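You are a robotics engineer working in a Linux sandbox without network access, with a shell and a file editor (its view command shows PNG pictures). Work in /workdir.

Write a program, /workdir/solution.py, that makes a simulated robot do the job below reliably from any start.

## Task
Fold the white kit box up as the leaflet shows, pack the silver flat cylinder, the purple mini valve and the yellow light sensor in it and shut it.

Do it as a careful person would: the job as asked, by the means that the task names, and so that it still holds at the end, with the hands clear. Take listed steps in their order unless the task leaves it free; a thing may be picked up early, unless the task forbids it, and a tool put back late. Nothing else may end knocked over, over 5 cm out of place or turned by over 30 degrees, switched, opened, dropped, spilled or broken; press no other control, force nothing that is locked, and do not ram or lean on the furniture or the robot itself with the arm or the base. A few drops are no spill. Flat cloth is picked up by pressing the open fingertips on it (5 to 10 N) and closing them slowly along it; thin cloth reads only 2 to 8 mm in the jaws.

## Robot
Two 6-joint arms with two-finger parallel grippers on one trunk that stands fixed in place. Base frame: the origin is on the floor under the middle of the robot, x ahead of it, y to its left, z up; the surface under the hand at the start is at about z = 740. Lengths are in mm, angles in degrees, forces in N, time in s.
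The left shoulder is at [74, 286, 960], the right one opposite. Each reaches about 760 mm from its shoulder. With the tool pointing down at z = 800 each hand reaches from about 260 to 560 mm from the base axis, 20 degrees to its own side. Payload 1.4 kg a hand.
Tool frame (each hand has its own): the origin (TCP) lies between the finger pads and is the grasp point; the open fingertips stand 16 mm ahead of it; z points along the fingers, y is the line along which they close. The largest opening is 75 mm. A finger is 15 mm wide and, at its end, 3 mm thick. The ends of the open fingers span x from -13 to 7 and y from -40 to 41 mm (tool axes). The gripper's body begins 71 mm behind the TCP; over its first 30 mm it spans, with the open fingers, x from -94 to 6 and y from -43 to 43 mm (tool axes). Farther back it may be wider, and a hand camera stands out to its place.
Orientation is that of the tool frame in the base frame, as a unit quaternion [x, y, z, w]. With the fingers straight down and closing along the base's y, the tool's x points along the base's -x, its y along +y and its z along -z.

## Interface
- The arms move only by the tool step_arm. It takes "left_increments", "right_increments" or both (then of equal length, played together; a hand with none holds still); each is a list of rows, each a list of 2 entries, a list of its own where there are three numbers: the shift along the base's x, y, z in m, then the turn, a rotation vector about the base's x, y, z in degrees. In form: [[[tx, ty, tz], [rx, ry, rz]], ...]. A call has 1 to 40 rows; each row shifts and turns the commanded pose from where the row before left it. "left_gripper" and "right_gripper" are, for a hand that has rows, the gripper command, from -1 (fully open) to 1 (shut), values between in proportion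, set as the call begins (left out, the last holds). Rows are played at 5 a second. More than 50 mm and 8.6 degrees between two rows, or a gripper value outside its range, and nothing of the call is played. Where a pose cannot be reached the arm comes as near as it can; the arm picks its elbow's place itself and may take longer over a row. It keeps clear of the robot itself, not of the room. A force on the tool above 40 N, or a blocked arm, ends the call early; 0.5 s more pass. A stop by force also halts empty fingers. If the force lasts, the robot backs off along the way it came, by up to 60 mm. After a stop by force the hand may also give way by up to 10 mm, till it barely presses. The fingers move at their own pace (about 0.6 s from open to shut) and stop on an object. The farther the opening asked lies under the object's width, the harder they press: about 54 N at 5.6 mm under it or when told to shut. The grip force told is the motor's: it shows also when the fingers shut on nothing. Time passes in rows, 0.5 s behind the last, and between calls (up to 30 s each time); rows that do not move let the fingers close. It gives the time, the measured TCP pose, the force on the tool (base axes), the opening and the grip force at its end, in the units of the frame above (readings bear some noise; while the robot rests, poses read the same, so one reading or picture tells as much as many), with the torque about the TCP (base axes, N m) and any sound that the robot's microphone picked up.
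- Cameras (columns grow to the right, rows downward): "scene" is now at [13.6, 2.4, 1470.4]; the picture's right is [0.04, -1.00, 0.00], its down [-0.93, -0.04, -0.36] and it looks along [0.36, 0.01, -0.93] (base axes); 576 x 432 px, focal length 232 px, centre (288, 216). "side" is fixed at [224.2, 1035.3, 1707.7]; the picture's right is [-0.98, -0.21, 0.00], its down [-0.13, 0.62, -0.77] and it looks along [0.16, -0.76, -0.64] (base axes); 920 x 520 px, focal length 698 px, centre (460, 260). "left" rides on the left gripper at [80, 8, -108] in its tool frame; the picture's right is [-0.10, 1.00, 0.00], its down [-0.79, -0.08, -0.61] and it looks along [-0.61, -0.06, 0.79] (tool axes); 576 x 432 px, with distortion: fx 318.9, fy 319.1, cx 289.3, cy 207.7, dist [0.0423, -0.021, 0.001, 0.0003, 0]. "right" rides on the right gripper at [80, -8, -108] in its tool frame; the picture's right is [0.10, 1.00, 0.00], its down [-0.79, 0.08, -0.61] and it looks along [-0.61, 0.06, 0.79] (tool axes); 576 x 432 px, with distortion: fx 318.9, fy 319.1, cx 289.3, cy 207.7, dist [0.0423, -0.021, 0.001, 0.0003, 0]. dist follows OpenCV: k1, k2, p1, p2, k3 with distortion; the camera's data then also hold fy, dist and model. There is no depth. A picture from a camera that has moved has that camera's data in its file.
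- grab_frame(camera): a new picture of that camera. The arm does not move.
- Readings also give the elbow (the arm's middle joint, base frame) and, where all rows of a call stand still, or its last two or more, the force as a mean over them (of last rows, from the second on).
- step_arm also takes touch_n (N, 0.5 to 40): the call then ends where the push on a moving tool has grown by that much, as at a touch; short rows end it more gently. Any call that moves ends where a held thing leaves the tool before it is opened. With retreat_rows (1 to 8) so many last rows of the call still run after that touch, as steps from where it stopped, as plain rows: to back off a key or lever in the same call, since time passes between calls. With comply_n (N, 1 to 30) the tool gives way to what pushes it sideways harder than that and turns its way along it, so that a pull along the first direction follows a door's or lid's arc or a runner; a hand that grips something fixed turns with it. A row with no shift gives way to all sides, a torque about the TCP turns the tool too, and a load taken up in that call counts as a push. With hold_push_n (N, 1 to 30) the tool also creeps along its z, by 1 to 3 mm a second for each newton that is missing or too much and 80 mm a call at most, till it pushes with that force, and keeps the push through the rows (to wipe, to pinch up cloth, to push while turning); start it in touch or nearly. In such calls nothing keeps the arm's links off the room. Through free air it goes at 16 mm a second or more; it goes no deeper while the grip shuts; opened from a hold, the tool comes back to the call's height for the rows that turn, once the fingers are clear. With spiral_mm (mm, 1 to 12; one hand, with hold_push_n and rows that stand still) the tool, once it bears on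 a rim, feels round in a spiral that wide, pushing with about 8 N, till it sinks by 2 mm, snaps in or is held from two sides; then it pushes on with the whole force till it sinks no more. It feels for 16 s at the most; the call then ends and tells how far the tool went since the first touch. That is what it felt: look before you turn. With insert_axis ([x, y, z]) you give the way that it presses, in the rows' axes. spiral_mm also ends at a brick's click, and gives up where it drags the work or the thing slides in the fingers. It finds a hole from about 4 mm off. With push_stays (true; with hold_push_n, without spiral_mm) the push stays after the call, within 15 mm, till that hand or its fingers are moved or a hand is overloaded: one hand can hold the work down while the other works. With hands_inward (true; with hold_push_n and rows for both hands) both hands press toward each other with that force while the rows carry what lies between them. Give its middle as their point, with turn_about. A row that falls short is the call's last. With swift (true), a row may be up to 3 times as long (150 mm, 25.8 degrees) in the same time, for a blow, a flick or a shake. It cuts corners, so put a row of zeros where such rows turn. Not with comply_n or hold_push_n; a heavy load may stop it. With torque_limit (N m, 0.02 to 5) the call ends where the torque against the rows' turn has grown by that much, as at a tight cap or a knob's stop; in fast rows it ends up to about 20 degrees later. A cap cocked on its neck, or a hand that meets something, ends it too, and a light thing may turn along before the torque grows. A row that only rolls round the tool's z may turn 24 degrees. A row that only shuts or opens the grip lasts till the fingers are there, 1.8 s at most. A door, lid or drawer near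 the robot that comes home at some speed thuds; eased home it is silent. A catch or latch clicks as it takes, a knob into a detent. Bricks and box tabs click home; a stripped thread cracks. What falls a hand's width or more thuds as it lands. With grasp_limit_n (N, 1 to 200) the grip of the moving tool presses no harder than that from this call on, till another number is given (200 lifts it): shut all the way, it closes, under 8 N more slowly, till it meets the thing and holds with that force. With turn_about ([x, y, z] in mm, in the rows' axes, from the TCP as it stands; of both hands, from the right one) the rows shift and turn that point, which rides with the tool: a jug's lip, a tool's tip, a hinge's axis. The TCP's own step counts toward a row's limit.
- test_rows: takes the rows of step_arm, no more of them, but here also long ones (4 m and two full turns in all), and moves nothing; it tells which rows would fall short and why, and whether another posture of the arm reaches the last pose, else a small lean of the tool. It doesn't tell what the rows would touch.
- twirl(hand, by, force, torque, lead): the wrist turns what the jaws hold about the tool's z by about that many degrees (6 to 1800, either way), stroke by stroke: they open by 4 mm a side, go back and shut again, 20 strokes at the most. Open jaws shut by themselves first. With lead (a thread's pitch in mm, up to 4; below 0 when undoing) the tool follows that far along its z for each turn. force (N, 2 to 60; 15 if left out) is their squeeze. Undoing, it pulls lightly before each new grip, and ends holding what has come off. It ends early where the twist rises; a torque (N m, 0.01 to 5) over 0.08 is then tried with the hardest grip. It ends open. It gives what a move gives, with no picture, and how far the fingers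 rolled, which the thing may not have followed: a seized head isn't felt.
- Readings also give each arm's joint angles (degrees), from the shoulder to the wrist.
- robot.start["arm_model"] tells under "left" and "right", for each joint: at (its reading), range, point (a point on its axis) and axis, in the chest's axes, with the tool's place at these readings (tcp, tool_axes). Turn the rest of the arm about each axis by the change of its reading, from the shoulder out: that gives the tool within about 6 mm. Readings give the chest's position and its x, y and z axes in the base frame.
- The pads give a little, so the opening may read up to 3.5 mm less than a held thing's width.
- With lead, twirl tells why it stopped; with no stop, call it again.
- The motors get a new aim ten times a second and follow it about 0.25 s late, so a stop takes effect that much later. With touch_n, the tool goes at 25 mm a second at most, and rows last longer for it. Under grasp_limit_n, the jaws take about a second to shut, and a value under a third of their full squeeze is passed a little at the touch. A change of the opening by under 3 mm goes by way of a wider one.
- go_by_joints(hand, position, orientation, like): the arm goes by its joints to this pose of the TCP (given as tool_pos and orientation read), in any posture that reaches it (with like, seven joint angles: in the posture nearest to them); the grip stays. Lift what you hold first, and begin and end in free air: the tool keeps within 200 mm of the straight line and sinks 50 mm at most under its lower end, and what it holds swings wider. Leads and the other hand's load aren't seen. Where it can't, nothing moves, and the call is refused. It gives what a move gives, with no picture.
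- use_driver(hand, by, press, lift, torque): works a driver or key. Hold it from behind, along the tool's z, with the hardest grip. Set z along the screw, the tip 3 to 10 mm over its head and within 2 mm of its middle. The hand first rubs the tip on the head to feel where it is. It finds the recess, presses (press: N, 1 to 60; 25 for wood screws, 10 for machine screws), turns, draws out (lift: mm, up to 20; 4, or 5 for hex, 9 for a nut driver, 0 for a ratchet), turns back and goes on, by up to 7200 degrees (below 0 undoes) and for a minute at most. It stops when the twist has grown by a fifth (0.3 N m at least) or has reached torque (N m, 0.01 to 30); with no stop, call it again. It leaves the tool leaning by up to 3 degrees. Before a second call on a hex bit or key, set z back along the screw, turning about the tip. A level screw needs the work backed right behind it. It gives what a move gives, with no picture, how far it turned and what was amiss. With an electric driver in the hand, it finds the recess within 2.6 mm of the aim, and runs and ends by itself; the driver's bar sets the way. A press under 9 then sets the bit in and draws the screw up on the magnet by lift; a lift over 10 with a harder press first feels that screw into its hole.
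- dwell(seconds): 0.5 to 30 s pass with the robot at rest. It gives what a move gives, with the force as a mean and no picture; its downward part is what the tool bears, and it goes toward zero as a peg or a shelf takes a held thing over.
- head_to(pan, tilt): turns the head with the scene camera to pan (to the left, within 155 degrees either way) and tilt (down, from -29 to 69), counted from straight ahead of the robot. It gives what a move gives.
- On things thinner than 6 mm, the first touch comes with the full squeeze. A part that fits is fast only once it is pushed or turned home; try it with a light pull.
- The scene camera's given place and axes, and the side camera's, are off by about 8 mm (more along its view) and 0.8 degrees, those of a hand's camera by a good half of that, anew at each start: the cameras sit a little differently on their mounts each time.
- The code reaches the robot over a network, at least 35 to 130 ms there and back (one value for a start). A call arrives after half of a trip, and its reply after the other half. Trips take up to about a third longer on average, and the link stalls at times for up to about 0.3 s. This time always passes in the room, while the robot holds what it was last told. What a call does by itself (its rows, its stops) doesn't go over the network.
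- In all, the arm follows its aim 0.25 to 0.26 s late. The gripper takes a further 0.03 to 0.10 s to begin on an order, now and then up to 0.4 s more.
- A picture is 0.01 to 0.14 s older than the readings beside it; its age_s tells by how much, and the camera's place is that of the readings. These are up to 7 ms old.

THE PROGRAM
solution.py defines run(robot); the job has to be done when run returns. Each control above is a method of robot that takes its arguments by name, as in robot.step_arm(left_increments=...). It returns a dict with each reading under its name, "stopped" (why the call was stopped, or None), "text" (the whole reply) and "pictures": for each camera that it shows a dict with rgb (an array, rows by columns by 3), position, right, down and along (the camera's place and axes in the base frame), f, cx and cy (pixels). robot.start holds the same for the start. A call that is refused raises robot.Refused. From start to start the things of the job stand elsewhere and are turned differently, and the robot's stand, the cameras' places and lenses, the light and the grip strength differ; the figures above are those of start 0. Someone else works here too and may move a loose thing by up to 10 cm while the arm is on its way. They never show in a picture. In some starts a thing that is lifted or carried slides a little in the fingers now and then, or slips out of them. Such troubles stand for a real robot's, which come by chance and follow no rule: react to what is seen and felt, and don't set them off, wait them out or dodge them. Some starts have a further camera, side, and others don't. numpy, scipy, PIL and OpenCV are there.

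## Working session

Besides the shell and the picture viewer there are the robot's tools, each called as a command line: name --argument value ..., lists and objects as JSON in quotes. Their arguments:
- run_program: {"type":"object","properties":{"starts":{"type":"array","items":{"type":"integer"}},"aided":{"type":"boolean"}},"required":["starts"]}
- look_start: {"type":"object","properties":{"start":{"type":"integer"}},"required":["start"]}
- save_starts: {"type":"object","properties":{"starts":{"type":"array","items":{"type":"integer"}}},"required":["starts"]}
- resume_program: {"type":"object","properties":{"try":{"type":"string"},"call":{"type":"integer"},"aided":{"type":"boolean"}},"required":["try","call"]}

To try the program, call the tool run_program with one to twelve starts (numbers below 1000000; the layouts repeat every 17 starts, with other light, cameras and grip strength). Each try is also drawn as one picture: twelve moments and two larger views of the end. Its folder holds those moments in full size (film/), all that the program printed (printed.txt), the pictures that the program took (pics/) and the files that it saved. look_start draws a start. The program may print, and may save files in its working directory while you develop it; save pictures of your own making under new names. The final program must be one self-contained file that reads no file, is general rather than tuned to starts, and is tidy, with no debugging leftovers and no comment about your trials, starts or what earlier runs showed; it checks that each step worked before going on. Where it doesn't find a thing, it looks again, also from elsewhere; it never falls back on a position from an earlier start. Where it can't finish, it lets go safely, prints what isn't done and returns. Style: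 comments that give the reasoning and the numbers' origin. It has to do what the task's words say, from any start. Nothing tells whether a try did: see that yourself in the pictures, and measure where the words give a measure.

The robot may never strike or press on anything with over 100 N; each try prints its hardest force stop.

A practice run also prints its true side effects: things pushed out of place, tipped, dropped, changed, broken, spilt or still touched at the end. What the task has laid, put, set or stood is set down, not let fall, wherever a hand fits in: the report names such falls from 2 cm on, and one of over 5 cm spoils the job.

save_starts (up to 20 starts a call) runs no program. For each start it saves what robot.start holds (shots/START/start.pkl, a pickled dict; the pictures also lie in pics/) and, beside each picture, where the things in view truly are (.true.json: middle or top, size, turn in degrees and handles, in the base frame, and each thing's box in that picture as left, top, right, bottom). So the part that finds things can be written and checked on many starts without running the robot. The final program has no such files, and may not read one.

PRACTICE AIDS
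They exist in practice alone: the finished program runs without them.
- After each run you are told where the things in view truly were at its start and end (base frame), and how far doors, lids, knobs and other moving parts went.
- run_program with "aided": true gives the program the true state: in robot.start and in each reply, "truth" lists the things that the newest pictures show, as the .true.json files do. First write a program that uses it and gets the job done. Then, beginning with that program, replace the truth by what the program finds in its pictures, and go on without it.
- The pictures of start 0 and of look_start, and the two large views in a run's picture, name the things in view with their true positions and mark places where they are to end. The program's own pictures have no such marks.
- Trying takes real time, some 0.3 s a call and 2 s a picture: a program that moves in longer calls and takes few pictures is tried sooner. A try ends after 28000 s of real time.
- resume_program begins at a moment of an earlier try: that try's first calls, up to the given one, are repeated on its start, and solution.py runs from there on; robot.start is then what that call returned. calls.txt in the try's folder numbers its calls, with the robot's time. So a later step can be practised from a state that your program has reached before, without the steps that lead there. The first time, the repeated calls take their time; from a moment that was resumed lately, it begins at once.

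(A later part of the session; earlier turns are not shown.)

```bash
cd /workdir; cat src/4_arm.py
```

```text
# ---------------------------------------------------------------------------------------------
# A soft arm: where it truly is, and what to command to get it somewhere with a given push
# ---------------------------------------------------------------------------------------------
# The figures were identified from the arms' readings and from their cameras' views of the blank.

STIFFNESS = np.array([80, 80, 80, 10, 10, 10.0])            # N m per radian of each joint's servo
FRICTION = np.array([0.25, 1.25, 0.75, 0.55, 0.55, 0.55])   # degrees by which it trails its command
GIVE = np.array([0.06, 0.025, 0.045, 0.22, 0.23, 0.08])     # degrees per N m that readings miss
PLAY = np.array([0.155, -0.07, 0.19, 0.2, 0.21, 0.05])      # backlash, taken up by the load
SAG = rot_y(-0.78)                                          # lean of the whole arm on its mount
# What differs between starts: six joint zeros, the shoulder's place, and the camera's shift and
# turn on its mount. These are their expected sizes.
ERROR_SIZES = np.array([0.8, 0.4, 0.6, 3, 3, 3, 4, 4, 4, 6, 4, 7, 0.5, 0.5, 0.5])
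FINGER_ENDS = np.array([[4.6, 38.7, TIP], [4.6, -38.7, TIP]])   # open fingers' corners, tool axes


def fractions(n, ease):
    """n equal steps; easing splits the last, since the arm overshoots a sudden stop."""
    return (np.r_[np.arange(1, n), n - 0.45, n - 0.15, n] if ease else np.arange(1, n + 1)) / n


class Arm:
    """Way points are (p, R) or (p, R, force) and refer to the working point, set with use()."""

    def __init__(self, hand, start):
        self.hand = hand
        self.point = np.array([0, 0, TIP])
        self.errors = np.zeros(len(ERROR_SIZES))
        self.sights, self.brightest, self.finger_pixels = [], 0, None
        self.q = self.command = self.joints(start)
        self.read(start)
        self.let_rest()
        self.lens = View(start['pictures'][hand])
        axes = Rotation.from_quat(start[hand + '_orientation']).as_matrix()
        self.mount = np.array([80, 8 * SIDE[hand], -108.0]), axes.T @ self.lens.R

    def joints(self, reply):
        """Both the joint readings and the pose are rounded, so the mean of the two is better."""
        told = np.delete(np.array(reply[self.hand + '_joint angles'], float), 2)
        q = inverse(self.hand, np.array(reply[self.hand + '_tool_pos'], float),
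                    Rotation.from_quat(reply[self.hand + '_orientation']).as_matrix())
        return told if q is None or abs(q - told).max() > 0.7 else (q + told) / 2

    def read(self, reply):
        """The push on the working point follows from how far the joints lag beyond friction."""
        q = self.joints(reply)
        slid = np.where(abs(q - self.q) > 0.25, np.sign(q - self.q), 0)
        trust = 1 / (FRICTION * np.where(slid == 0, 0.7, 0.4) + 0.05)
        lag = self.command - q - 0.8 * slid * FRICTION
        self.load = np.linalg.lstsq(self.lag_per_newton(q) * trust[:, None], lag * trust, rcond=None)[0]
        self.q, self.gap = q, reply[self.hand + '_finger_gap']

    def let_rest(self):
        """Aim at where the arm is, without any push."""
        self.goal, self.way, self.trim = self.q, np.zeros(6), np.zeros(6)
        self.force = self.load = ZERO
        self.aim = self.tip()

    def use(self, point):
        p, R = self.aim
        self.aim, self.point = (p + R @ (point - self.point), R), np.array(point, float)

    def jacobian(self, q, point):
        _, R, J = forward(self.hand, q)
        return J[:3] + np.cross(J[3:].T, R @ point).T

    def lag_per_newton(self, q):
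        return np.degrees(self.jacobian(q, self.point).T / 1000 / STIFFNESS[:, None])

    def bend(self, q, force):
        """What the joints give beyond their readings, under the arm's own weight and a push."""
        hand_weight = 14 * self.jacobian(q, [-40, -4 * SIDE[self.hand], -110])[2]
        torque = (hand_weight + self.jacobian(q, self.point).T @ force) / 1000
        forearm = 4 * sin(q[1] + q[2])
        torque[1:3] -= [5 * sin(q[1]) + forearm, forearm]
        return -GIVE * torque - PLAY * np.tanh(torque / 0.28)

    def bent_pose(self, bent, errors):
        p, R, _ = forward(self.hand, bent + errors[:6])
        base = shoulder(self.hand)
        return base + errors[6:9] + SAG @ (p - base), SAG @ R

    def true_pose(self, q, force):
        return self.bent_pose(q + self.bend(q, force), self.errors)

    def camera(self, tcp, errors):
        p, R = tcp
        return p + R @ (self.mount[0] + errors[9:12]), R @ rotation(errors[12:]) @ self.mount[1]

    def tip(self):
        p, R = self.true_pose(self.q, self.load)
        return p + R @ self.point, R

    def solve(self, p, R, force=ZERO):
        """The readings at which the working point truly has this pose."""
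        base = shoulder(self.hand)
        q = inverse(self.hand, base + SAG.T @ (p - R @ self.point - base - self.errors[6:9]), SAG.T @ R)
        if q is None or (q < JOINT_RANGE[:, 0] - 2).any() or (q > JOINT_RANGE[:, 1]).any():
            raise Setback(f'a pose is beyond the reach of the {self.hand} arm')
        q = q - self.errors[:6]
        return q - self.bend(q, force)

    def lead(self, q, force):
        """The command for q: ahead by each joint's friction and by the lag that gives the push."""
        step = (q - self.goal) / 0.2
        self.trim = self.trim * np.clip(1 - abs(step) / 10, 0, 1)
        self.way = np.clip(self.way + step, -1, 1)
        self.goal, self.force = q, force
        return q + self.way * FRICTION + self.trim + self.lag_per_newton(q) @ force

    def nudge(self):
        """One more command for the joints that came to rest off their goal in free air."""
        miss = self.goal - self.q
        lever = np.maximum(length(self.jacobian(self.q, self.point).T), 120)
        off = np.radians(abs(miss)) * lever > 0.7
        again = off & (np.sign(miss) == np.sign(self.way)) & (abs(self.way) > 0.9)
        self.trim = np.where(again, self.trim + miss, np.where(off, 0, self.trim))
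        self.way = np.where(off, np.sign(miss), self.way)
        return [self.lead(self.goal, self.force)]

    def line(self, way, step=25, turn=6):
        """Commands along straight lines, at most step mm, turn degrees and 4 N apart."""
        commands = []
        for point in way:
            p, R, force = (*point, ZERO)[:3]
            (p0, R0), force0 = self.aim, self.force
            spin = rotation_vector(R @ R0.T)
            n = int(np.ceil(max(1, length(p - p0) / step, length(spin) / turn,
                                length(force - force0) / 4)))
            for t in fractions(n, point is way[-1] and length(p - p0) / n > 8):
                push = force0 + t * (force - force0)
                q = self.solve(p0 + t * (p - p0), rotation(t * spin) @ R0, push)
                commands.append(self.lead(q, push))
            self.aim = (p, R)
        return commands

    def swing(self, p, R):
        """Commands along a straight line in joint angles, which never leaves their ranges."""
        q0, q1 = self.goal, self.solve(p, R)
        n = int(np.ceil(max(1, (abs(q1 - q0) / [4, 4, 5, 7, 7, 7]).max())))
        self.aim = (p, R)
        return [self.lead(q0 + t * (q1 - q0), ZERO) for t in fractions(n, True)]

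    def rows(self, commands):
        """The commands as rows of step_arm, within its 50 mm and 8.6 degrees."""
        rows, poses = [], [forward(self.hand, q) for q in (self.command, *commands)]
        for (p0, R0, _), (p1, R1, _) in zip(poses, poses[1:]):
            shift, spin = p1 - p0, rotation_vector(R1 @ R0.T)
            n = int(np.ceil(max(1, length(shift) / 48, length(spin) / 8.4)))
            rows += [[(shift / n / 1000).tolist(), (spin / n).tolist()]] * n
        return rows

    def add_sight(self, view, fit, lie):
        """Keep where the camera stood over the blank; lie numbers the blank's resting places."""
        to_box = np.kron(np.eye(2), fit.box.R.T)
        # No sight is trusted to better than 0.5 mm and 0.12 degrees.
        covariance = to_box @ fit.covariance @ to_box.T + np.diag([0.5**2] * 3 + [0.12**2] * 3)
        self.sights.append((lie, self.q + self.bend(self.q, ZERO),
                            fit.box.R.T @ (view.p - fit.box.p), fit.box.R.T @ view.R,
                            np.linalg.inv(np.linalg.cholesky(covariance))))
        self.brightest = np.maximum(self.brightest, view.light)
        self.finger_pixels = np.array([self.find_finger(end) for end in FINGER_ENDS])

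    def finger_mask(self):
        """The pixels that the open gripper takes up in its own camera's picture."""
        dark = np.uint8(self.brightest < 0.55 * np.percentile(self.brightest, 80))
        return cv2.dilate(dark, np.ones((7, 7), np.uint8)) > 0

    def fingers_view(self, errors):
        self.lens.p, self.lens.R = self.camera((ZERO, np.eye(3)), errors)
        return self.lens

    def find_finger(self, end):
        """The pixel of a finger's end. Only the fingers are dark in every picture."""
        view = self.fingers_view(0 * self.errors)
        guess = view.project(end)
        along = guess - view.project(end * [1, 1.03, 0.4])
        along /= length(along)
        across = np.array([-along[1], along[0]])
        a, b = np.arange(-60, 45, 0.25), np.arange(-55, 55, 0.25)
        pixels = guess + a[:, None, None] * along + b[None, :, None] * across
        grey = map_coordinates(self.brightest, [pixels[..., 1], pixels[..., 0]], order=1)
        pieces = label(grey < (np.percentile(grey, 3) + np.median(grey)) / 2)[0]
        finger = pieces == np.bincount(pieces[0][pieces[0] > 0], minlength=1).argmax()
        last = np.nonzero(finger.sum(1) >= 12)[0][-1]
        return guess + a[last] * along + b[finger[last - 8]].mean() * across

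    def misfit(self, errors, lies):
        """How badly these errors and places of the blank explain the sights, in expected sizes."""
        # The shoulder's x goes with the wrist pitch's zero, by 4 mm a degree.
        terms = [(errors - 4 * errors[3] * np.eye(len(errors))[6]) / ERROR_SIZES]
        for lie, bent, p, R, weight in self.sights:
            box, tcp = Box(*lies[lie]), self.bent_pose(bent, errors)
            camera_p, camera_R = self.camera(tcp, errors)
            seen = p + R @ camera_R.T @ (tcp[0] - camera_p)
            terms.append(weight @ np.r_[box.R.T @ (tcp[0] - box.p) - seen,
                                        rotation_vector(box.R.T @ camera_R @ R.T)])
        if self.finger_pixels is not None:
            shown = self.fingers_view(errors).project(FINGER_ENDS)
            terms.append((shown - self.finger_pixels).ravel() / 0.4)
        return np.hstack(terms)

    def set_errors(self, errors):
        self.errors = errors
        p, R = self.true_pose(self.goal, self.force)
        self.aim = (p + R @ self.point, R)


# ---------------------------------------------------------------------------------------------
# The robot's controls
# ---------------------------------------------------------------------------------------------

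class Mirror:
    """The robot as seen in a mirror at y = 0.

    Robot and blank are both symmetric, so a blank with its lid to the right is folded just as
    one with its lid to the left, with the hands swapped.
    """
    PLACE, TURN = np.array([1, -1, 1]), np.array([-1, 1, -1, 1])

    def __init__(self, robot):
        self.robot, self.start = robot, self.reply(robot.start)

    @staticmethod
    def name(key):
        hand, bar, rest = key.partition('_')
        return OTHER.get(hand, hand) + bar + rest

    def reply(self, real):
        reply = {self.name(key): value for key, value in real.items()}
        for hand in SIDE:
            if hand + '_tool_pos' in reply:
                reply[hand + '_tool_pos'] = reply[hand + '_tool_pos'] * self.PLACE
                reply[hand + '_orientation'] = reply[hand + '_orientation'] * self.TURN
        reply['pictures'] = {self.name(camera): self.picture(picture)
                             for camera, picture in real.get('pictures', {}).items()}
        return reply

    def picture(self, real):
        return {**real, **{key: real[key] * self.PLACE for key in ('position', 'down', 'along')},
                'right': real['right'] * -self.PLACE, 'rgb': real['rgb'][:, ::-1],
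                'cx': real['rgb'].shape[1] - 1 - real['cx'],
                'dist': real.get('dist', 0) * np.array([1, 1, 1, -1, 1])}

    def step_arm(self, **arguments):
        for key in arguments:
            if key.endswith('_increments'):
                arguments[key] = (np.array(arguments[key]) * [self.PLACE, -self.PLACE]).tolist()
        return self.reply(self.robot.step_arm(**{self.name(k): v for k, v in arguments.items()}))

    def go_by_joints(self, hand, position, orientation, like):
        return self.reply(self.robot.go_by_joints(
            hand=OTHER[hand], position=(position * self.PLACE).tolist(),
            orientation=(orientation * self.TURN).tolist(), like=like))

    def grab_frame(self, camera):
        return self.reply(self.robot.grab_frame(camera=self.name(camera)))

    def dwell(self, seconds):
        return self.reply(self.robot.dwell(seconds=seconds))

    def head_to(self, pan, tilt):
        return self.reply(self.robot.head_to(pan=-pan, tilt=tilt))


class Rig:
    """Both arms and the cameras."""

    def __init__(self, robot):
        self.robot, self.refused = robot, robot.Refused
        self.arms = {hand: Arm(hand, robot.start) for hand in SIDE}
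        self.clicks = 0
        self.adrift = set()     # hands whose commanded pose is only roughly known

    def mirror(self):
        """Go on in the mirror. Joint angles count the same way on both arms."""
        self.robot, real = Mirror(self.robot), self.arms
        self.arms = {hand: Arm(hand, self.robot.start) for hand in SIDE}
        for hand, arm in self.arms.items():
            arm.q, arm.command = real[OTHER[hand]].q, real[OTHER[hand]].command
            arm.let_rest()

    def take(self, reply):
        for arm in self.arms.values():
            arm.read(reply)
        self.clicks += sum(line.count('click') for line in reply['text'].split('\n')
                           if line.startswith('heard'))

    def play(self, plans, gaps=None, wait=1, **options):
        """Send each hand's commands, then wait rows for the arm and the jaws to get there."""
        rows = {hand: self.arms[hand].rows(commands) for hand, commands in plans.items()}
        count = max(map(len, rows.values())) + wait
        for hand in rows:
            rows[hand] += [[[0, 0, 0], [0, 0, 0]]] * (count - len(rows[hand]))
        options.update({hand + '_gripper': 1 - gap / 37.5 for hand, gap in (gaps or {}).items()})
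        for first in range(0, count, 40):
            try:
                reply = self.robot.step_arm(**{hand + '_increments': rows[hand][first:first + 40]
                                               for hand in rows}, **options)
            except self.refused as refusal:
                raise Setback(str(refusal))
            for hand, commands in plans.items():
                self.arms[hand].command = commands[-1]
            self.take(reply)
            if reply['stopped'] or 'out of reach' in reply['text']:
                # After a stop the robot takes both measured poses for its commands.
                for hand in SIDE if reply['stopped'] else plans:
                    self.arms[hand].command = self.arms[hand].q
                    self.adrift.add(hand)
                raise Setback(reply['stopped'] or 'an arm fell short of its pose')

    def anchor(self):
        """Rows only add to the commanded pose; a move by the joints, in free air, sets it anew."""
        while self.adrift:
            arm = self.arms[self.adrift.pop()]
            p, R, _ = forward(arm.hand, arm.command)
            try:
                self.take(self.robot.go_by_joints(hand=arm.hand, position=p.tolist(),
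                                                  orientation=Rotation.from_matrix(R).as_quat().tolist(),
                                                  like=np.insert(arm.command, 2, 0).tolist()))
            except self.refused as refusal:
                print(f'The {arm.hand} arm may be some millimetres off: {refusal}.')

    def move(self, hand, *way, step=25, turn=6, gap=None, wait=1, **options):
        self.play({hand: self.arms[hand].line(way, step, turn)},
                  None if gap is None else {hand: gap}, wait, **options)

    def swing(self, hand, point, gap=None):
        self.play({hand: self.arms[hand].swing(*point[:2])}, None if gap is None else {hand: gap})

    def pinch(self, hand, point, squeeze, step=25):
        """Shut the jaws, which under a force limit takes them seven rows; returns the opening."""
        self.move(hand, point, step=step, gap=0, wait=7, grasp_limit_n=squeeze)
        return self.arms[hand].gap

    def open(self, hand, gap, point=None):
        self.move(hand, point or self.arms[hand].aim, gap=gap, wait=3)

    def settle(self, hand):
        """Bring the working point within 1.8 mm of its aim, in free air."""
        arm = self.arms[hand]
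        for _ in range(3):
            if length(arm.tip()[0] - arm.aim[0]) > 1.8:
                self.play({hand: arm.nudge()})

    def dwell(self, seconds):
        self.take(self.robot.dwell(seconds=seconds))

    def picture(self, camera):
        view = View(self.robot.grab_frame(camera=camera)['pictures'][camera])
        if camera in SIDE:
            arm = self.arms[camera]
            tcp = arm.true_pose(arm.q, arm.load)
            view.p, view.R = arm.camera(tcp, arm.errors)
            view.pivot = tcp[0]
        return view
```

```bash
cd /workdir; cat src/5_bench.py; cat hooks.py
```

```text
# ---------------------------------------------------------------------------------------------
# Getting about, looking and calibrating
# ---------------------------------------------------------------------------------------------

# Out to the sides, the hands are clear of the work and of the scene camera's view of it.
PARK = {hand: (np.array([109, 576 * s, 970.0]), tool(80 * s)) for hand, s in SIDE.items()}
# The first head pose shows the whole table; the others are for what is not seen from there.
HEAD_POSES = ((0, 60), (25, 55), (-25, 55), (0, 45), (0, 69))
TABLE_MIDDLE = np.array([450.0, 0.0])


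class Bench:
    """The rig with what it knows of the table and the box."""

    def __init__(self, robot):
        self.rig = Rig(robot)
        self.box = self.table = self.head = None
        self.scene_mount = (ZERO, np.eye(3))    # the scene camera's error, in its own axes
        self.lies, self.rough_lies = [], []     # the blank's places during calibration
        self.pins = {}                          # hand: where it presses the box down

    def at(self, point, R=DOWN, force=ZERO):
        return self.box.at(point, R, force)

    def where(self, hand):
        """The working point, in the box's axes."""
        return self.box.local(self.rig.arms[hand].tip()[0])

    def room(self, hand, p, R, gap=75):
        """How freely the hand stands with its fingertips at p: the least of the degrees left to
        its joints and half the millimetres to the table, the leaflet, the plate and the box."""
        room = joint_room(hand, p, R)
        if room < 0:
            return room
        points = hand_points(gap) @ R.T + p - TIP * R[:, 2]
        clear = min(self.table.clearance(points), points[:, 2].min() - TABLE + 8,
                    self.box.distance(points) + 8)
        return min(room, clear / 2)

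    def overhead(self, hand, p, R, height):
        """The pose lifted to a height, and drawn toward the shoulder if it is out of reach there."""
        inward = rot_z(heading(shoulder(hand) - p))[:, 0]
        for share, back in product((1, 0.75, 0.5), range(0, 240, 20)):
            lifted = np.r_[p[:2], max(p[2], TABLE + share * height)] + back * inward
            if joint_room(hand, lifted, R, self.rig.arms[hand].point) > 3:
                return lifted, R
        return p, R

    def lift_off(self, hand, height):
        """Commands that take off any push and then go up."""
        arm = self.rig.arms[hand]
        self.pins.pop(hand, None)
        p, R = arm.aim
        if p[2] > TABLE + height - 2 and not arm.force.any():
            return []
        return arm.line([(p, R), self.overhead(hand, p, R, min(height, p[2] - TABLE + 40)),
                         self.overhead(hand, p, R, height)])

    def rise(self, hand, height=90):
        commands = self.lift_off(hand, height)
        if commands:
            self.rig.play({hand: commands})

    def travel(self, hand, point, gap=None, height=90):
        """Go up to a safe height, swing across, and come down to the point."""
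        arm = self.rig.arms[hand]
        self.rise(hand, height)
        above = self.overhead(hand, *point[:2], height)
        commands = arm.swing(*above)
        if length(above[0] - point[0]) > 1:
            commands += arm.line([point])
        self.rig.play({hand: commands}, None if gap is None else {hand: gap})

    def safe_height(self):
        """40 mm over the highest card."""
        top = max(outline[:, 2].max() for outline in self.box.outlines()) if self.box else TABLE
        return max(130, top - TABLE + 40)

    def park(self, *hands):
        for hand in hands or SIDE:
            arm = self.rig.arms[hand]
            arm.use([0, 0, TIP])
            if length(arm.aim[0] - PARK[hand][0]) > 40:
                self.travel(hand, PARK[hand], 75, self.safe_height())

    def pin(self, hand, u, v, R, push, z=0):
        """Hold the box down with the shut fingers, on card that lies z above the table."""
        if self.pins.get(hand) == (u, v):
            return
        self.rise(hand)
        self.rig.arms[hand].use([2, 0, TIP])
        self.travel(hand, self.at([u, v, 90], R), 0)
        self.rig.move(hand, self.at([u, v, z + 14], R))
        self.rig.settle(hand)
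        self.rig.move(hand, self.at([u, v, z + 2], R), self.at([u, v, z + 3], R, -push * UP), step=4)
        self.pins[hand] = (u, v)

    def scene(self, head=HEAD_POSES[0]):
        if head != self.head:
            self.rig.robot.head_to(pan=head[0], tilt=head[1])
            self.rig.dwell(0.5)
            self.head = head
        view = self.rig.picture('scene')
        view.p, view.R = view.p + view.R @ self.scene_mount[0], view.R @ self.scene_mount[1]
        view.pivot = view.p if self.box is None else self.box.p
        return view

    def find_blank(self):
        """Find the flat blank anywhere on the table, and the table round it."""
        self.park()
        for head in HEAD_POSES:
            view = self.scene(head)
            box = view.find_box(None, TABLE_MIDDLE, 400, range(0, 360, 4))
            if box:
                self.box, self.table = box, Table(view, box)
                return
        raise Setback('the blank is not in sight')

    def find_box(self):
        """Find the box again, bent as it was last seen, after it has been moved."""
        self.park()
        x, y, yaw = self.box.place
        for head, reach, turn in zip(HEAD_POSES, (150, 300, 300, 300, 300), (45, 180, 180, 180, 180)):
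            box = self.scene(head).find_box(self.box.angle, np.array([x, y]), reach,
                                            yaw + np.arange(-turn, turn, 3))
            if box:
                self.box = box
                return
        raise Setback('the box is not in sight')

    def look(self, camera, *guesses):
        """Correct the box's place from a picture, and measure the hinges named in the guesses.

        A fit only finds edges near its start, so there is a guess for each likely outcome.
        """
        view = self.scene() if camera == 'scene' else self.rig.picture(camera)
        hinges = sorted({name for guess in guesses for name in guess})
        reaches = (5, 3, 2, 2) if camera == 'scene' else (14, 8, 5, 3)
        fit = max((view.fit(self.box.bent(guess), reaches, [6, 6, 1.5, 0.3, 0.3, 2] + [8] * len(hinges),
                            hinges) for guess in guesses or [{}]), key=lambda each: each.support)
        if len(fit.hits) < 40 or fit.share < 0.3:
            raise Setback('the box is not where it was')
        self.box = Box(*fit.box.place, fit.box.angle)
        return self.box.angle

    def first_sights(self, hand):
        """Poses from which the hand's camera sees the blank's middle, wherever it lies."""
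        middle = self.at([0, 70 + 50 * SIDE[hand], 0])[0]
        toward = heading(middle - shoulder(hand))
        poses = []
        for turn, roll in ((0, 0), (-35, 0), (35, 0), (0, 60), (0, -60), (-18, 30), (18, -30)):
            # The fingers leave the camera's view free round this line of the tool.
            options = [(middle - R @ [-30, 0, 150], R)
                       for R in (tool(toward + turn, tilt, roll) for tilt in (8, 16, 24, 32, 40))]
            poses += [pose for pose in options if self.room(hand, *pose) > 12][:1]
        return poses[:4]

    def working_sights(self, hand):
        """Poses round the blank with the wrist turned as it will be in the folding."""
        s = SIDE[hand]
        poses = [(self.box.p + [u, 70 + s * v, z], R) for u, v, z, R in (
            (-40, 150, 190, tool(-40 * s, 5)), (60, 160, 110, tool(-90 * s, 20)),
            (-110, 150, 100, tool(-90 * s, 20)), (-60, 230, 80, rot_x(-45 * s) @ DOWN),
            (60, 200, 70, rot_x(-35 * s) @ DOWN), (-60, 60, 90, rot_x(-20 * s) @ DOWN),
            (0, 40, 110, tool(-45 * s, 25, 60 * s)), (-40, 170, 70, tool(-30 * s, -5)))]
        return [pose for pose in poses if self.room(hand, *pose) > 4]

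    def calibrate(self, poses):
        """Fit both arms' errors, the blank's place and the scene camera to sights of the blank."""
        self.lies.append(self.box.place)
        self.rough_lies.append(self.box.place)
        for hand in ('right', 'left'):
            arm, planned, good = self.rig.arms[hand], poses(hand), 0
            for pose in planned:
                self.travel(hand, pose, 75, 70)
                view = self.rig.picture(hand)
                # Before its first sight the wrist may be 6 degrees off, too far for one fit.
                turns = [(0, 0)] + [(4, 0), (-4, 0), (0, 4), (0, -4)] * (good == 0)
                fit = max((view.fit(self.box.moved(np.r_[ZERO, turn, 0], view.pivot),
                                    (30, 20, 14, 10, 6, 4, 3), [20, 20, 20, 5, 5, 5]) for turn in turns),
                          key=lambda each: len(each.hits))
                if len(fit.hits) > 70 and fit.share > 0.55:
                    arm.add_sight(view, fit, len(self.lies) - 1)
                    self.adjust()
                    good += 1
            self.park(hand)
            if good < max(2, len(planned) / 2):
                raise Setback(f"the {hand} hand's camera does not make out the blank")
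        view = self.scene()
        view.pivot = view.p
        fit = view.fit(self.box, (14, 9, 5, 3, 2), [8, 8, 12, 0.8, 0.8, 0.8])
        if fit.share < 0.6:
            raise Setback('the blank has moved')
        turn = self.box.R @ fit.box.R.T
        p, R = self.box.p + turn @ (view.p - fit.box.p), turn @ view.R
        shift, axes = self.scene_mount
        self.scene_mount = (shift + axes @ view.R.T @ (p - view.p), axes @ view.R.T @ R)
        view.p, view.R = p, R
        self.table = Table(view, self.box)
        return True

    def adjust(self):
        arms, n = list(self.rig.arms.values()), len(ERROR_SIZES)

        def misfit(z):
            lies = z[2 * n:].reshape(-1, 3)
            # The scene camera puts the blank within about 12 mm and 1.5 degrees.
            return np.hstack([arm.misfit(errors, lies) for arm, errors in zip(arms, (z[:n], z[n:2 * n]))]
                             + [((lies - self.rough_lies) / [12, 12, 1.5]).ravel()])

        z = least_squares(misfit, np.hstack([arm.errors for arm in arms] + self.lies),
                          loss='soft_l1', f_scale=2, max_nfev=6).x
        for arm, errors in zip(arms, (z[:n], z[n:2 * n])):
            arm.set_errors(errors)
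        self.lies = list(z[2 * n:].reshape(-1, 3))
        self.box = Box(*self.lies[-1])

    def slide_spots(self, path):
        """For each hand, where and how it can best press on the blank all along its path."""
        def poses(hand, u, v, tilt, roll):
            spots = [box.at([u, v, CARD])[0] for box in (path[0], path[len(path) // 2], path[-1])]
            return [(p, tool(heading(p - shoulder(hand)), tilt, roll)) for p in spots]

        def rated(hand, along):
            for option in product((0, -55, 55), along, (12, 24, 36), (80, -80, 0)):
                way = poses(hand, *option)
                room = min(min(self.room(hand, p + 8 * UP, R, 0), joint_room(hand, p + 60 * UP, R),
                               self.table.inside(*p[:2])[0] / 2, 12) for p, R in way)
                yield option, room, np.array([p + R @ WRIST for p, R in way])

        def merit(pair):
            # The wrists' housings meet when the wrists are about 150 mm apart. The table resists
            # a turn at the pressed panels' corners, so the fingers need a long lever between them.
            (left, left_room, left_wrist), (right, right_room, right_wrist) = pair
            apart = (length(left_wrist - right_wrist).min() - 165) / 3
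            return min(left_room, right_room, apart, 7) + (left_room + right_room) / 10 + (
                left[1] - right[1] - left[2] - right[2]) / 60

        left, right = max(product(rated('left', (303, 250, 200, 160)),
                                  rated('right', (-160, -105, -50))), key=merit)
        return {'left': left[0], 'right': right[0]}

    def slide(self, goal):
        """Slide the open blank to goal under both hands' shut fingers, which grip it better than
        the table does. Returns whether it lies there."""
        if self.lies_at(goal):
            return True
        start, arms = self.box.place, self.rig.arms
        way = np.r_[goal[:2] - start[:2], wrap(goal[2] - start[2])]
        count = int(length(way * [1, 1, 4]) / 15) + 3
        path = [Box(*(start + t * way)) for t in np.linspace(0, 1, count)]
        ways = {}
        for hand, (u, v, tilt, roll) in self.slide_spots(path).items():
            def axes(p):
                return tool(heading(p - shoulder(hand)), tilt, roll)

            self.pin(hand, u, v, self.box.R.T @ axes(self.at([u, v, 0])[0]), 8)
            spots = [box.at([*self.where(hand)[:2], CARD])[0] for box in path]
            # The table drags with half the push, which would leave a soft arm 25 mm behind.
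            ways[hand] = [(p, axes(p), 4 * (p - last) / max(length(p - last), 3) - 8 * UP)
                          for last, p in zip(spots, spots[1:])]
        self.rig.play({hand: arms[hand].line(ways[hand], 15) for hand in SIDE})
        for _ in range(4):
            lags = {hand: (arm.aim[0] - arm.tip()[0]) * [1, 1, 0] for hand, arm in arms.items()}
            if max(map(length, lags.values())) < 3:
                break
            self.rig.play({hand: arm.line([(*arm.aim, arm.force + np.clip(0.15 * lags[hand], -2, 2))])
                           for hand, arm in arms.items()})
        self.rig.play({hand: arm.line([(arm.tip()[0], arm.aim[1], -8 * UP)])
                       for hand, arm in arms.items()})
        self.box = Box(*goal, self.box.angle)
        for hand in SIDE:
            self.rise(hand)
        self.find_box()
        return self.lies_at(goal)

    def lies_at(self, goal, within=7):
        x, y, yaw = self.box.place - goal
        return abs(x) < within and abs(y) < 2 * within and abs(wrap(yaw)) < within / 3




# ============ development hooks ============
import base64, inspect, pickle, traceback, builtins, re
np.set_printoptions(precision=1, suppress=True, linewidth=250)
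_log = open('log.txt', 'w')
def print(*a):
    _log.write(re.sub(r'\[ +', '[', re.sub(' +', ' ', ' '.join(str(x) for x in a))) + '\n'); _log.flush()
TRUE = {'back wall': 'back', 'lid': 'lid', 'lid flap': 'flap', 'front wall': 'front', 'wall top': 'top', 'inner wall': 'inner'}
for _k, _s in (('right', '+'), ('left', '-')):
    TRUE.update({_k + ' side': 'side' + _s, _k + ' front ear': 'front ear' + _s, _k + ' back ear': 'back ear' + _s, _k + ' lid wing': 'wing' + _s})
class Spy:
    def __init__(s, robot, n=0): s.r, s.n, s.start, s.Refused, s.truth, s.last = robot, n, robot.start, robot.Refused, {}, None
    def __getattr__(s, name):
        def call(**k):
            r = getattr(s.r, name)(**k); s.n += 1
            if name == 'test_rows': return r
            s.last = r; s.truth = {t['name']: t for t in r.get('truth') or []}; return r
        return call
PROBE = False
TRUST = True
class D: job = spy = None; pics = []; told = {}; depth = 0
def truth():
    m = isinstance(D.job.rig.robot, Mirror); out = {}
    for n, t in D.spy.truth.items():
        if 'now' in t:
            k = TRUE.get(n[14:])
            if k: out[k.translate(str.maketrans('+-', '-+')) if m else k] = round(t['now'])
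        elif n == 'white kit box' or n in PARTS:
            x, y, z = t['centre']; yaw = t['yaw']
            if m: y, yaw = -y, wrap(180 - yaw)
            out['box' if n[0] == 'w' else n.split()[-1]] = (round(x), round(y), round(yaw), round(z - 740)) + (('tilt', t['tilt']) if t.get('tilt') else ())
    return out
def news():
    t = truth(); ch = {k: v for k, v in t.items() if k not in D.told or (v != D.told[k] if isinstance(v, tuple) else abs(v - D.told[k]) > 1)}; D.told.update(ch)
    return ' '.join(f"{k.replace(' ', '_')}={str(v).replace(' ', '')}" for k, v in ch.items())
def caller():
    f = inspect.currentframe().f_back.f_back; names = []
    while f:
        if f.f_code.co_name in dir(Job) and f.f_code.co_name not in ('attempt',) and not f.f_code.co_name.startswith('_'): names.append((f.f_code.co_name, f.f_lineno))
        f = f.f_back
    return '/'.join(n for n, _ in names[::-1][:2]) + (f':{names[-1][1]}' if names else '')
_play = Rig.play
def play(s, plans, *a, **k):
    try: _play(s, plans, *a, **k)
    finally:
        j = D.job; out = []
        for h in plans:
            arm = s.arms[h]; p = arm.tip()[0]; R = j.box.R if j.box else np.eye(3)
            out.append(f"{h[0]}{np.round(j.box.local(p) if j.box else p).astype(int)} e{np.round((p - arm.aim[0]) @ R).astype(int)} F{np.round(arm.load @ R).astype(int)} g{arm.gap:.0f}")
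        known = ('stops so far', 'time', 'left_', 'right_', 'chest', 'head pan', 'left joints allow', 'right joints allow')
        extra = [l[:200] for l in D.spy.last['text'].split('\n') if l and not l.startswith(known)] if D.spy.last else []
        if PROBE:
            for h in plans:
                p, R, _ = forward(h, s.arms[h].command); P = hand_points(round(s.arms[h].gap)) @ R.T + p
                d = np.hypot(np.hypot(np.maximum(P[:, 0] - 160, 0), np.maximum(abs(P[:, 2] - 841) - 25, 0)), np.maximum(abs(P[:, 1]) - 435, 0)).min()
                if d < 32:
                    t = D.spy.test_rows(**{(OTHER[h] if isinstance(s.robot, Mirror) else h) + '_increments': [[[-0.004, 0, 0], [0, 0, 0]]] * 9})['text']; out.append(f'PLATE {d:.0f} ' + t[:150].replace('\n', '|'))
        print(' ', D.spy.n, caller(), *out, news(), *(['NOTE', extra] if extra else []))
Rig.play = play
_picture = Rig.picture
def picture(s, camera):
    v = _picture(s, camera); j = D.job; real = list(D.spy.last['pictures'].values())[0]
    pic = s.robot.picture(real) if isinstance(s.robot, Mirror) else real
    D.pics.append(dict(n=D.spy.n, cam=camera, tag=caller(), pic={**pic, 'rgb': cv2.imencode('.png', np.ascontiguousarray(pic['rgb']))[1]}, view=v, truth=truth(), box=j.box and (j.box.place, dict(j.box.angle))))
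    return v
Rig.picture = picture
_look = Bench.look
def look(s, camera, *g):
    before = s.box.place
    try:
        if not TRUST or not g: return _look(s, camera, *g)
        D.spy.grab_frame(camera=OTHER.get(camera, camera) if isinstance(s.rig.robot, Mirror) else camera)
        true = {n: truth().get(n, D.told.get(n, g[0].get(n, 0))) for x in g for n in x}
        try: _look(s, camera, true)
        except Setback: pass
        s.box = s.box.bent(true); return s.box.angle
    finally:
        t = truth(); h = sorted({n for x in g for n in x}); D.pics[-1].update(guesses=g, result=(s.box.place, dict(s.box.angle)))
        print(' ', D.spy.n, 'LOOK', camera, 'd', s.box.place - before, 'err', s.box.place - t['box'][:3] if 'box' in t else '?', *[f'{n}={s.box.angle[n]:.0f}({t.get(n)})' for n in h], D.fit, news())
Bench.look = look
_fit = View.fit
def fit(s, *a, **k):
    f = _fit(s, *a, **k)
    if getattr(D, 'fitview', None) is not s or f.support > D.best: D.fitview, D.best, D.fit = s, f.support, f'{len(f.hits)}/{len(f.sought)}'
    return f
View.fit = fit
_part = View.find_part
def find_part(s, name, *a, **k):
    p = _part(s, name, *a, **k); print(' ', D.spy.n, 'PART', name, p, truth().get(name.split()[-1])); return p
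View.find_part = find_part
_adjust = Bench.adjust
def adjust(s):
    _adjust(s); z = np.hstack([a.misfit(a.errors, s.lies) for a in s.rig.arms.values()]); print(' ', D.spy.n, 'SIGHT', D.fit, 'chi', round((z**2).sum()), len(z), s.box.place, news())
Bench.adjust = adjust
CLASSES = {c.__name__: c for c in (Job, Rig, Arm, Box, Table, View, Mirror)}
def freeze(x):
    if isinstance(x, Spy): return ('@spy',)
    if isinstance(x, type): return None
    if isinstance(x, Mirror): return ('@mirror',)
    if isinstance(x, View): return ('@', 'View', {k: v for k, v in x.__dict__.items() if k in ('p', 'R', 'focal', 'centre', 'distortion')})
    if type(x).__name__ in CLASSES: return ('@', type(x).__name__, freeze(x.__dict__))
    if isinstance(x, dict): return {k: freeze(v) for k, v in x.items()}
    if isinstance(x, np.ndarray) and x.size > 50000 and x.dtype == np.float32: return np.uint8(np.clip(x, 0, 255))
    return x
def thaw(x):
    if isinstance(x, tuple) and x and isinstance(x[0], str):
        if x[0] == '@spy': return D.spy
        if x[0] == '@mirror': m = Mirror.__new__(Mirror); m.robot = D.spy; return m
        if x[0] == '@': o = CLASSES[x[1]].__new__(CLASSES[x[1]]); o.__dict__ = thaw(x[2]); return o
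    if isinstance(x, dict): return {k: thaw(v) for k, v in x.items()}
    if isinstance(x, np.ndarray) and x.size > 50000 and x.dtype == np.uint8: return np.float32(x)
    return x
import zlib
def run(robot):
    skip = 0
    if RESUME:
        skip, n, state = pickle.loads(zlib.decompress(base64.b64decode(RESUME))); D.spy = Spy(robot, n); D.job = thaw(state); D.job.rig.refused = robot.Refused
    else: D.spy = Spy(robot); D.job = Job(D.spy)
    job = D.job; count = [0]; real = Job.attempt
    def attempt(s, step, arguments, tries):
        k = count[0]; count[0] += 1
        if k < skip: return True
        if k >= STOP_AT: return False
        open(f'ck_{k}.pkl', 'wb').write(zlib.compress(pickle.dumps((k, D.spy.n, freeze(job)))))
        name = step.__name__ + str([a for a in arguments if isinstance(a, (str, int))] or '')
        def logged(*a):
            print('STEP', k, name, 'call', D.spy.n); ok = step(*a); print('DONE' if ok else 'FAILED', k, name); return ok
        return real(s, logged, arguments, tries)
    Job.attempt = attempt
    try: _run(robot, job)
    except Exception: print(traceback.format_exc())
    finally:
        for e in D.pics: v = e.pop('view'); e['pose'] = (v.p, v.R, v.pivot)
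        pickle.dump(D.pics, open('log.pkl', 'wb')); print('END', D.spy.n, truth())
```

```bash
cd /workdir; cat src/6_parts.py
```

```text
# ---------------------------------------------------------------------------------------------
# The three parts
# ---------------------------------------------------------------------------------------------

GRIP_HEIGHT = 4.5               # fingertips over the table in a grasp: just clear of any card
TILTS = (0, 10, -10, 20, -20, 30, -30, 38)  # leans about the closing axis, which keep the pads flat
SLOTS = (44, -44, 0)            # u of the parts in the box: each leaves a finger's room beside it


def hover(p, R):
    """The fingertips' place from which the hand's camera has a part at p well in view."""
    return p + 55 * (UP - R[:, 2] * [1, 1, 0])


class Packer(Bench):
    """Finds, grasps and sets down the parts."""

    def __init__(self, robot):
        super().__init__(robot)
        self.work_place = self.lid_place = None
        self.slots = {}         # part: its slot in the box
        self.held = None        # hand, part, tilt, the place it came from and the opening

    def in_tray(self, place, margin=0):
        u, v, _ = self.box.local(np.r_[place[:2], TABLE])
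        return abs(u) < 90 - margin and abs(v + 0.5) < 77 - margin

    def locate(self, name, view=None):
        """A part's (x, y, yaw). Shade on the card can pass for metal, so bare table comes first."""
        def on_table(x, y):
            return self.table.inside(x, y) > 5

        def off_box(x, y):
            u, v, _ = np.moveaxis(self.box.local(np.dstack([x, y, 0 * x])), 2, 0)
            return on_table(x, y) & ((abs(u) > 125) | (v < -115) | (v > 300))

        if view is None:
            self.park()
        for head in HEAD_POSES:
            if view is None or head != HEAD_POSES[0]:
                view = self.scene(head)
            for allowed in (off_box, on_table):
                place = view.find_part(name, TABLE_MIDDLE, 750, allowed)
                if place is not None:
                    return place
        raise Setback(f'the {name} is not in sight')

    def spy(self, hand, name, near, reach):
        """The part's place as the hand's camera sees it."""
        place = self.rig.picture(hand).find_part(name, near[:2], reach,
                                                 ignore=self.rig.arms[hand].finger_mask())
        if place is None:
            raise Setback(f'the {name} is not where it was')
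        return place

    def grips(self, hand, name, place, spare):
        """(room, tilt, R) of each way to have the fingers round a part, spare mm wider than it."""
        p, gap = np.r_[place[:2], TABLE + GRIP_HEIGHT + CARD * self.in_tray(place)], PARTS[name][1][1] + spare
        options = []
        for tilt, turn in product(TILTS, (0, 180)):
            R = tool(place[2] + turn, tilt)
            room = min(self.room(hand, at, R, gap) for at in (p, p + 25 * UP, hover(p, R)))
            if room > 3:
                options.append((min(room, 10), tilt, R))
        return options

    def drops(self, hand, name):
        """(room, tilt, R, place) of each way to set a part into a free slot of the box."""
        free = [u for u in SLOTS if u not in [at for part, at in self.slots.items() if part != name]]
        places = [np.r_[self.at([u, v, 0])[0][:2], self.box.place[2] + 90]
                  for u in free for v in (0, 15 * SIDE[hand])]
        return [(*grip, place) for place in places for grip in self.grips(hand, name, place, 8)]

    def drag(self, hand, name, place):
        """Where no grasp fits, draw the part toward the middle of the arm's reach under the shut
        fingers, which grip it better than the table does."""
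        top = np.r_[place[:2], TABLE + PARTS[name][1][2]]
        way = rot_z(heading([400, 400 * SIDE[hand]] - place[:2]))[:, 0]
        toward = heading(top - shoulder(hand))
        R = max((tool(toward + turn, tilt) for tilt in (20, 30, 38, 0, -20, -35)
                 for turn in (0, 45, -45, 90, -90)),
                key=lambda R: min(self.room(hand, top, R, 0), self.room(hand, top + 70 * way, R, 0),
                                  self.room(hand, hover(top, R), R), 10))
        self.travel(hand, (hover(top, R), R), 75, self.safe_height())
        top[:2] = self.spy(hand, name, place, 110)[:2]
        if length(top[:2] - place[:2]) > 25:
            return
        self.rig.move(hand, (top + 15 * UP, R), gap=0, wait=3)
        self.rig.settle(hand)
        self.rig.move(hand, (top, R), (top, R, -5 * UP), step=4)
        self.rig.move(hand, (top + 70 * way, R, 2 * way - 5 * UP), step=10)
        self.rig.move(hand, (self.rig.arms[hand].tip()[0], R))
        self.rise(hand)

    def pick(self, hand, name, place, merit):
        """Grasp the part, in the way that merit(room, tilt) likes best. It is looked at again from
        each new pose over it, since someone may have moved it."""
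        arm, width = self.rig.arms[hand], PARTS[name][1][1]
        arm.use([0, 0, TIP])
        steady = False
        for looks in range(5):
            spare = 12 if self.in_tray(place) else 24
            options = self.grips(hand, name, place, spare)
            if not options:
                self.drag(hand, name, place)
                return False
            _, tilt, R = max(options, key=lambda option: merit(*option[:2])
                             + np.trace(option[2].T @ arm.aim[1]) * (looks > 0))
            p = np.r_[place[:2], TABLE + CARD * self.in_tray(place)]
            turn = length(rotation_vector(R.T @ arm.aim[1]))
            if steady and turn < 22:
                break
            height = 55 if looks and turn < 45 and not self.in_tray(place) else self.safe_height()
            self.travel(hand, (hover(p, R), R), 75, height)
            seen = self.spy(hand, name, place, 110)
            steady = length(seen[:2] - place[:2]) < 15 and abs(wrap(seen[2] - place[2], 180)) < 12
            place = seen
        else:
            raise Setback(f'the {name} does not show a steady place')
        self.rig.move(hand, (p + 32 * UP, R), gap=width + spare)
        self.rig.settle(hand)
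        self.rig.move(hand, (p, R), (p, R, -3 * UP), step=6)
        floor = arm.tip()[0][2]
        if floor > p[2] + 10:
            raise Setback(f'a finger has landed on the {name}')
        grip = np.r_[p[:2], floor + GRIP_HEIGHT]
        self.rig.move(hand, (grip, R))
        gap = self.rig.pinch(hand, (grip, R), 45)
        if gap < 12:
            raise Setback(f'the jaws missed the {name}')
        self.held = (hand, name, tilt, (grip, R), gap)
        self.rig.move(hand, (grip + 20 * UP, R), step=8)
        return True

    def put(self, p, R, height):
        """Carry the held part at that height and set it down, the fingertips ending at p."""
        hand, name, _, _, gap = self.held
        arm = self.rig.arms[hand]
        self.travel(hand, (p + 50 * UP, R), height=height)
        self.rig.move(hand, (p + 28 * UP, R))
        self.rig.settle(hand)
        if arm.gap < 12:
            raise Setback(f'the {name} has slipped out')
        # The push brings it flat on the floor even if it has slid or swung in the fingers.
        self.rig.move(hand, (p, R), (p, R, -3 * UP), step=6)
        self.held = None
        self.rig.open(hand, gap + 10, (np.r_[p[:2], max(p[2], arm.tip()[0][2])], R))
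        self.rig.move(hand, self.overhead(hand, p, R, 30), self.overhead(hand, p, R, 60), step=15)

    def in_the_way(self, place, margin=0):
        """Whether a part there would be met by the blank as it slides, or by the low hands."""
        p = np.r_[place[:2], TABLE]
        for where, (wide, front, back) in ((self.work_place, (175, -235, 345)),
                                           (self.lid_place, (125, -130, 430))):
            u, v, _ = Box(*where).local(p)
            if np.hypot(max(abs(u) - wide, 0), max(front - v, v - back, 0)) < 40 + margin:
                return True
        way = self.work_place - self.box.place
        return any(Box(*(self.box.place + t * way), self.box.angle).distance(p[None]) < 38 + 25 * t + margin
                   for t in np.linspace(0.1, 1, 10) if not self.tray_done())

    def tray_done(self):
        return self.box.angle['inner'] > 80

    def set_aside(self, name, place, others):
        """Move a part to the nearest bare place that is out of the way and easy to reach."""
        hand = self.nearer_hand(place)
        if not self.pick(hand, name, place, lambda room, tilt: room - abs(tilt) / 5):
            return
        tilt, origin = self.held[2], self.held[3][0]
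        spots = [np.array([x, y * SIDE[hand]]) for x in range(200, 540, 20) for y in range(260, 640, 20)]
        for spot in sorted(spots, key=lambda spot: length(spot - origin[:2])):
            radial = spot - shoulder(hand)[:2]
            if (250 < length(radial) < 420 and self.table.inside(*spot)[0] > 45
                    and all(length(spot - other[:2]) > 90 for other in others)
                    and not self.in_the_way(spot, 15)):
                # Lying along the arm's reach, it can later be grasped at any lean.
                p, R = np.r_[spot, TABLE + GRIP_HEIGHT], tool(heading(radial), tilt)
                if min(self.room(hand, p + z * UP, R) for z in (0, 55)) > 6:
                    return self.put(p, R, 50 if self.safe_height() < 140 else self.safe_height())
        raise Setback(f'there is no free place for the {name}')

    @staticmethod
    def nearer_hand(place):
        return 'left' if place[1] > 0 else 'right'

    def clear_the_way(self):
        """Set one part aside that lies in the way. Returns whether there was none."""
        self.park()
        view = self.scene()
        places = {name: self.locate(name, view) for name in PARTS}
        for name, place in places.items():
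            if self.in_the_way(place):
                self.set_aside(name, place, [p for other, p in places.items() if other != name])
                return False
        return True

    def pack(self, name):
        """Returns whether the part is seen to lie in the box."""
        place = self.locate(name)
        hand = self.nearer_hand(place)
        drops = self.drops(hand, name)

        def suits(drop, tilt):
            # The left hand reaches the far slot worst, so the right hand fills that one first.
            far = self.box.local(np.r_[drop[3][:2], TABLE])[0] * (hand == 'right')
            return drop[0] - abs(drop[1] - tilt) / 3 + far / 20

        def best(tilt):
            # Set down within 12 degrees of its lean in the grasp, a part lies flat to 7 mm.
            near = [drop for drop in drops if abs(drop[1] - tilt) <= 12]
            return max(near, key=lambda drop: suits(drop, tilt), default=None)

        def merit(room, tilt):
            return -99 if best(tilt) is None else room + suits(best(tilt), tilt) - abs(tilt) / 10

        if max((merit(*grip[:2]) for grip in self.grips(hand, name, place, 24)), default=0) < -90:
            self.set_aside(name, place, [self.locate(other) for other in PARTS
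                                         if other != name and other not in self.slots])
            return False
        if not self.pick(hand, name, place, merit):
            return False
        if best(self.held[2]) is None:
            raise Setback(f'the {name} is held at a lean that does not suit the box')
        _, _, R, slot = best(self.held[2])
        # The right hand comes in over the front wall, the left one over the raised lid.
        self.put(np.r_[slot[:2], TABLE + CARD + GRIP_HEIGHT], R,
                 90 if hand == 'right' else self.safe_height())
        self.rig.move(hand, self.overhead(hand, *self.rig.arms[hand].aim, 85))
        self.rig.open(hand, 75)
        if not self.in_tray(self.spy(hand, name, slot, 40), 18):
            return False
        self.slots[name] = min(SLOTS, key=lambda u: abs(u - self.box.local(np.r_[slot[:2], TABLE])[0]))
        return True
```

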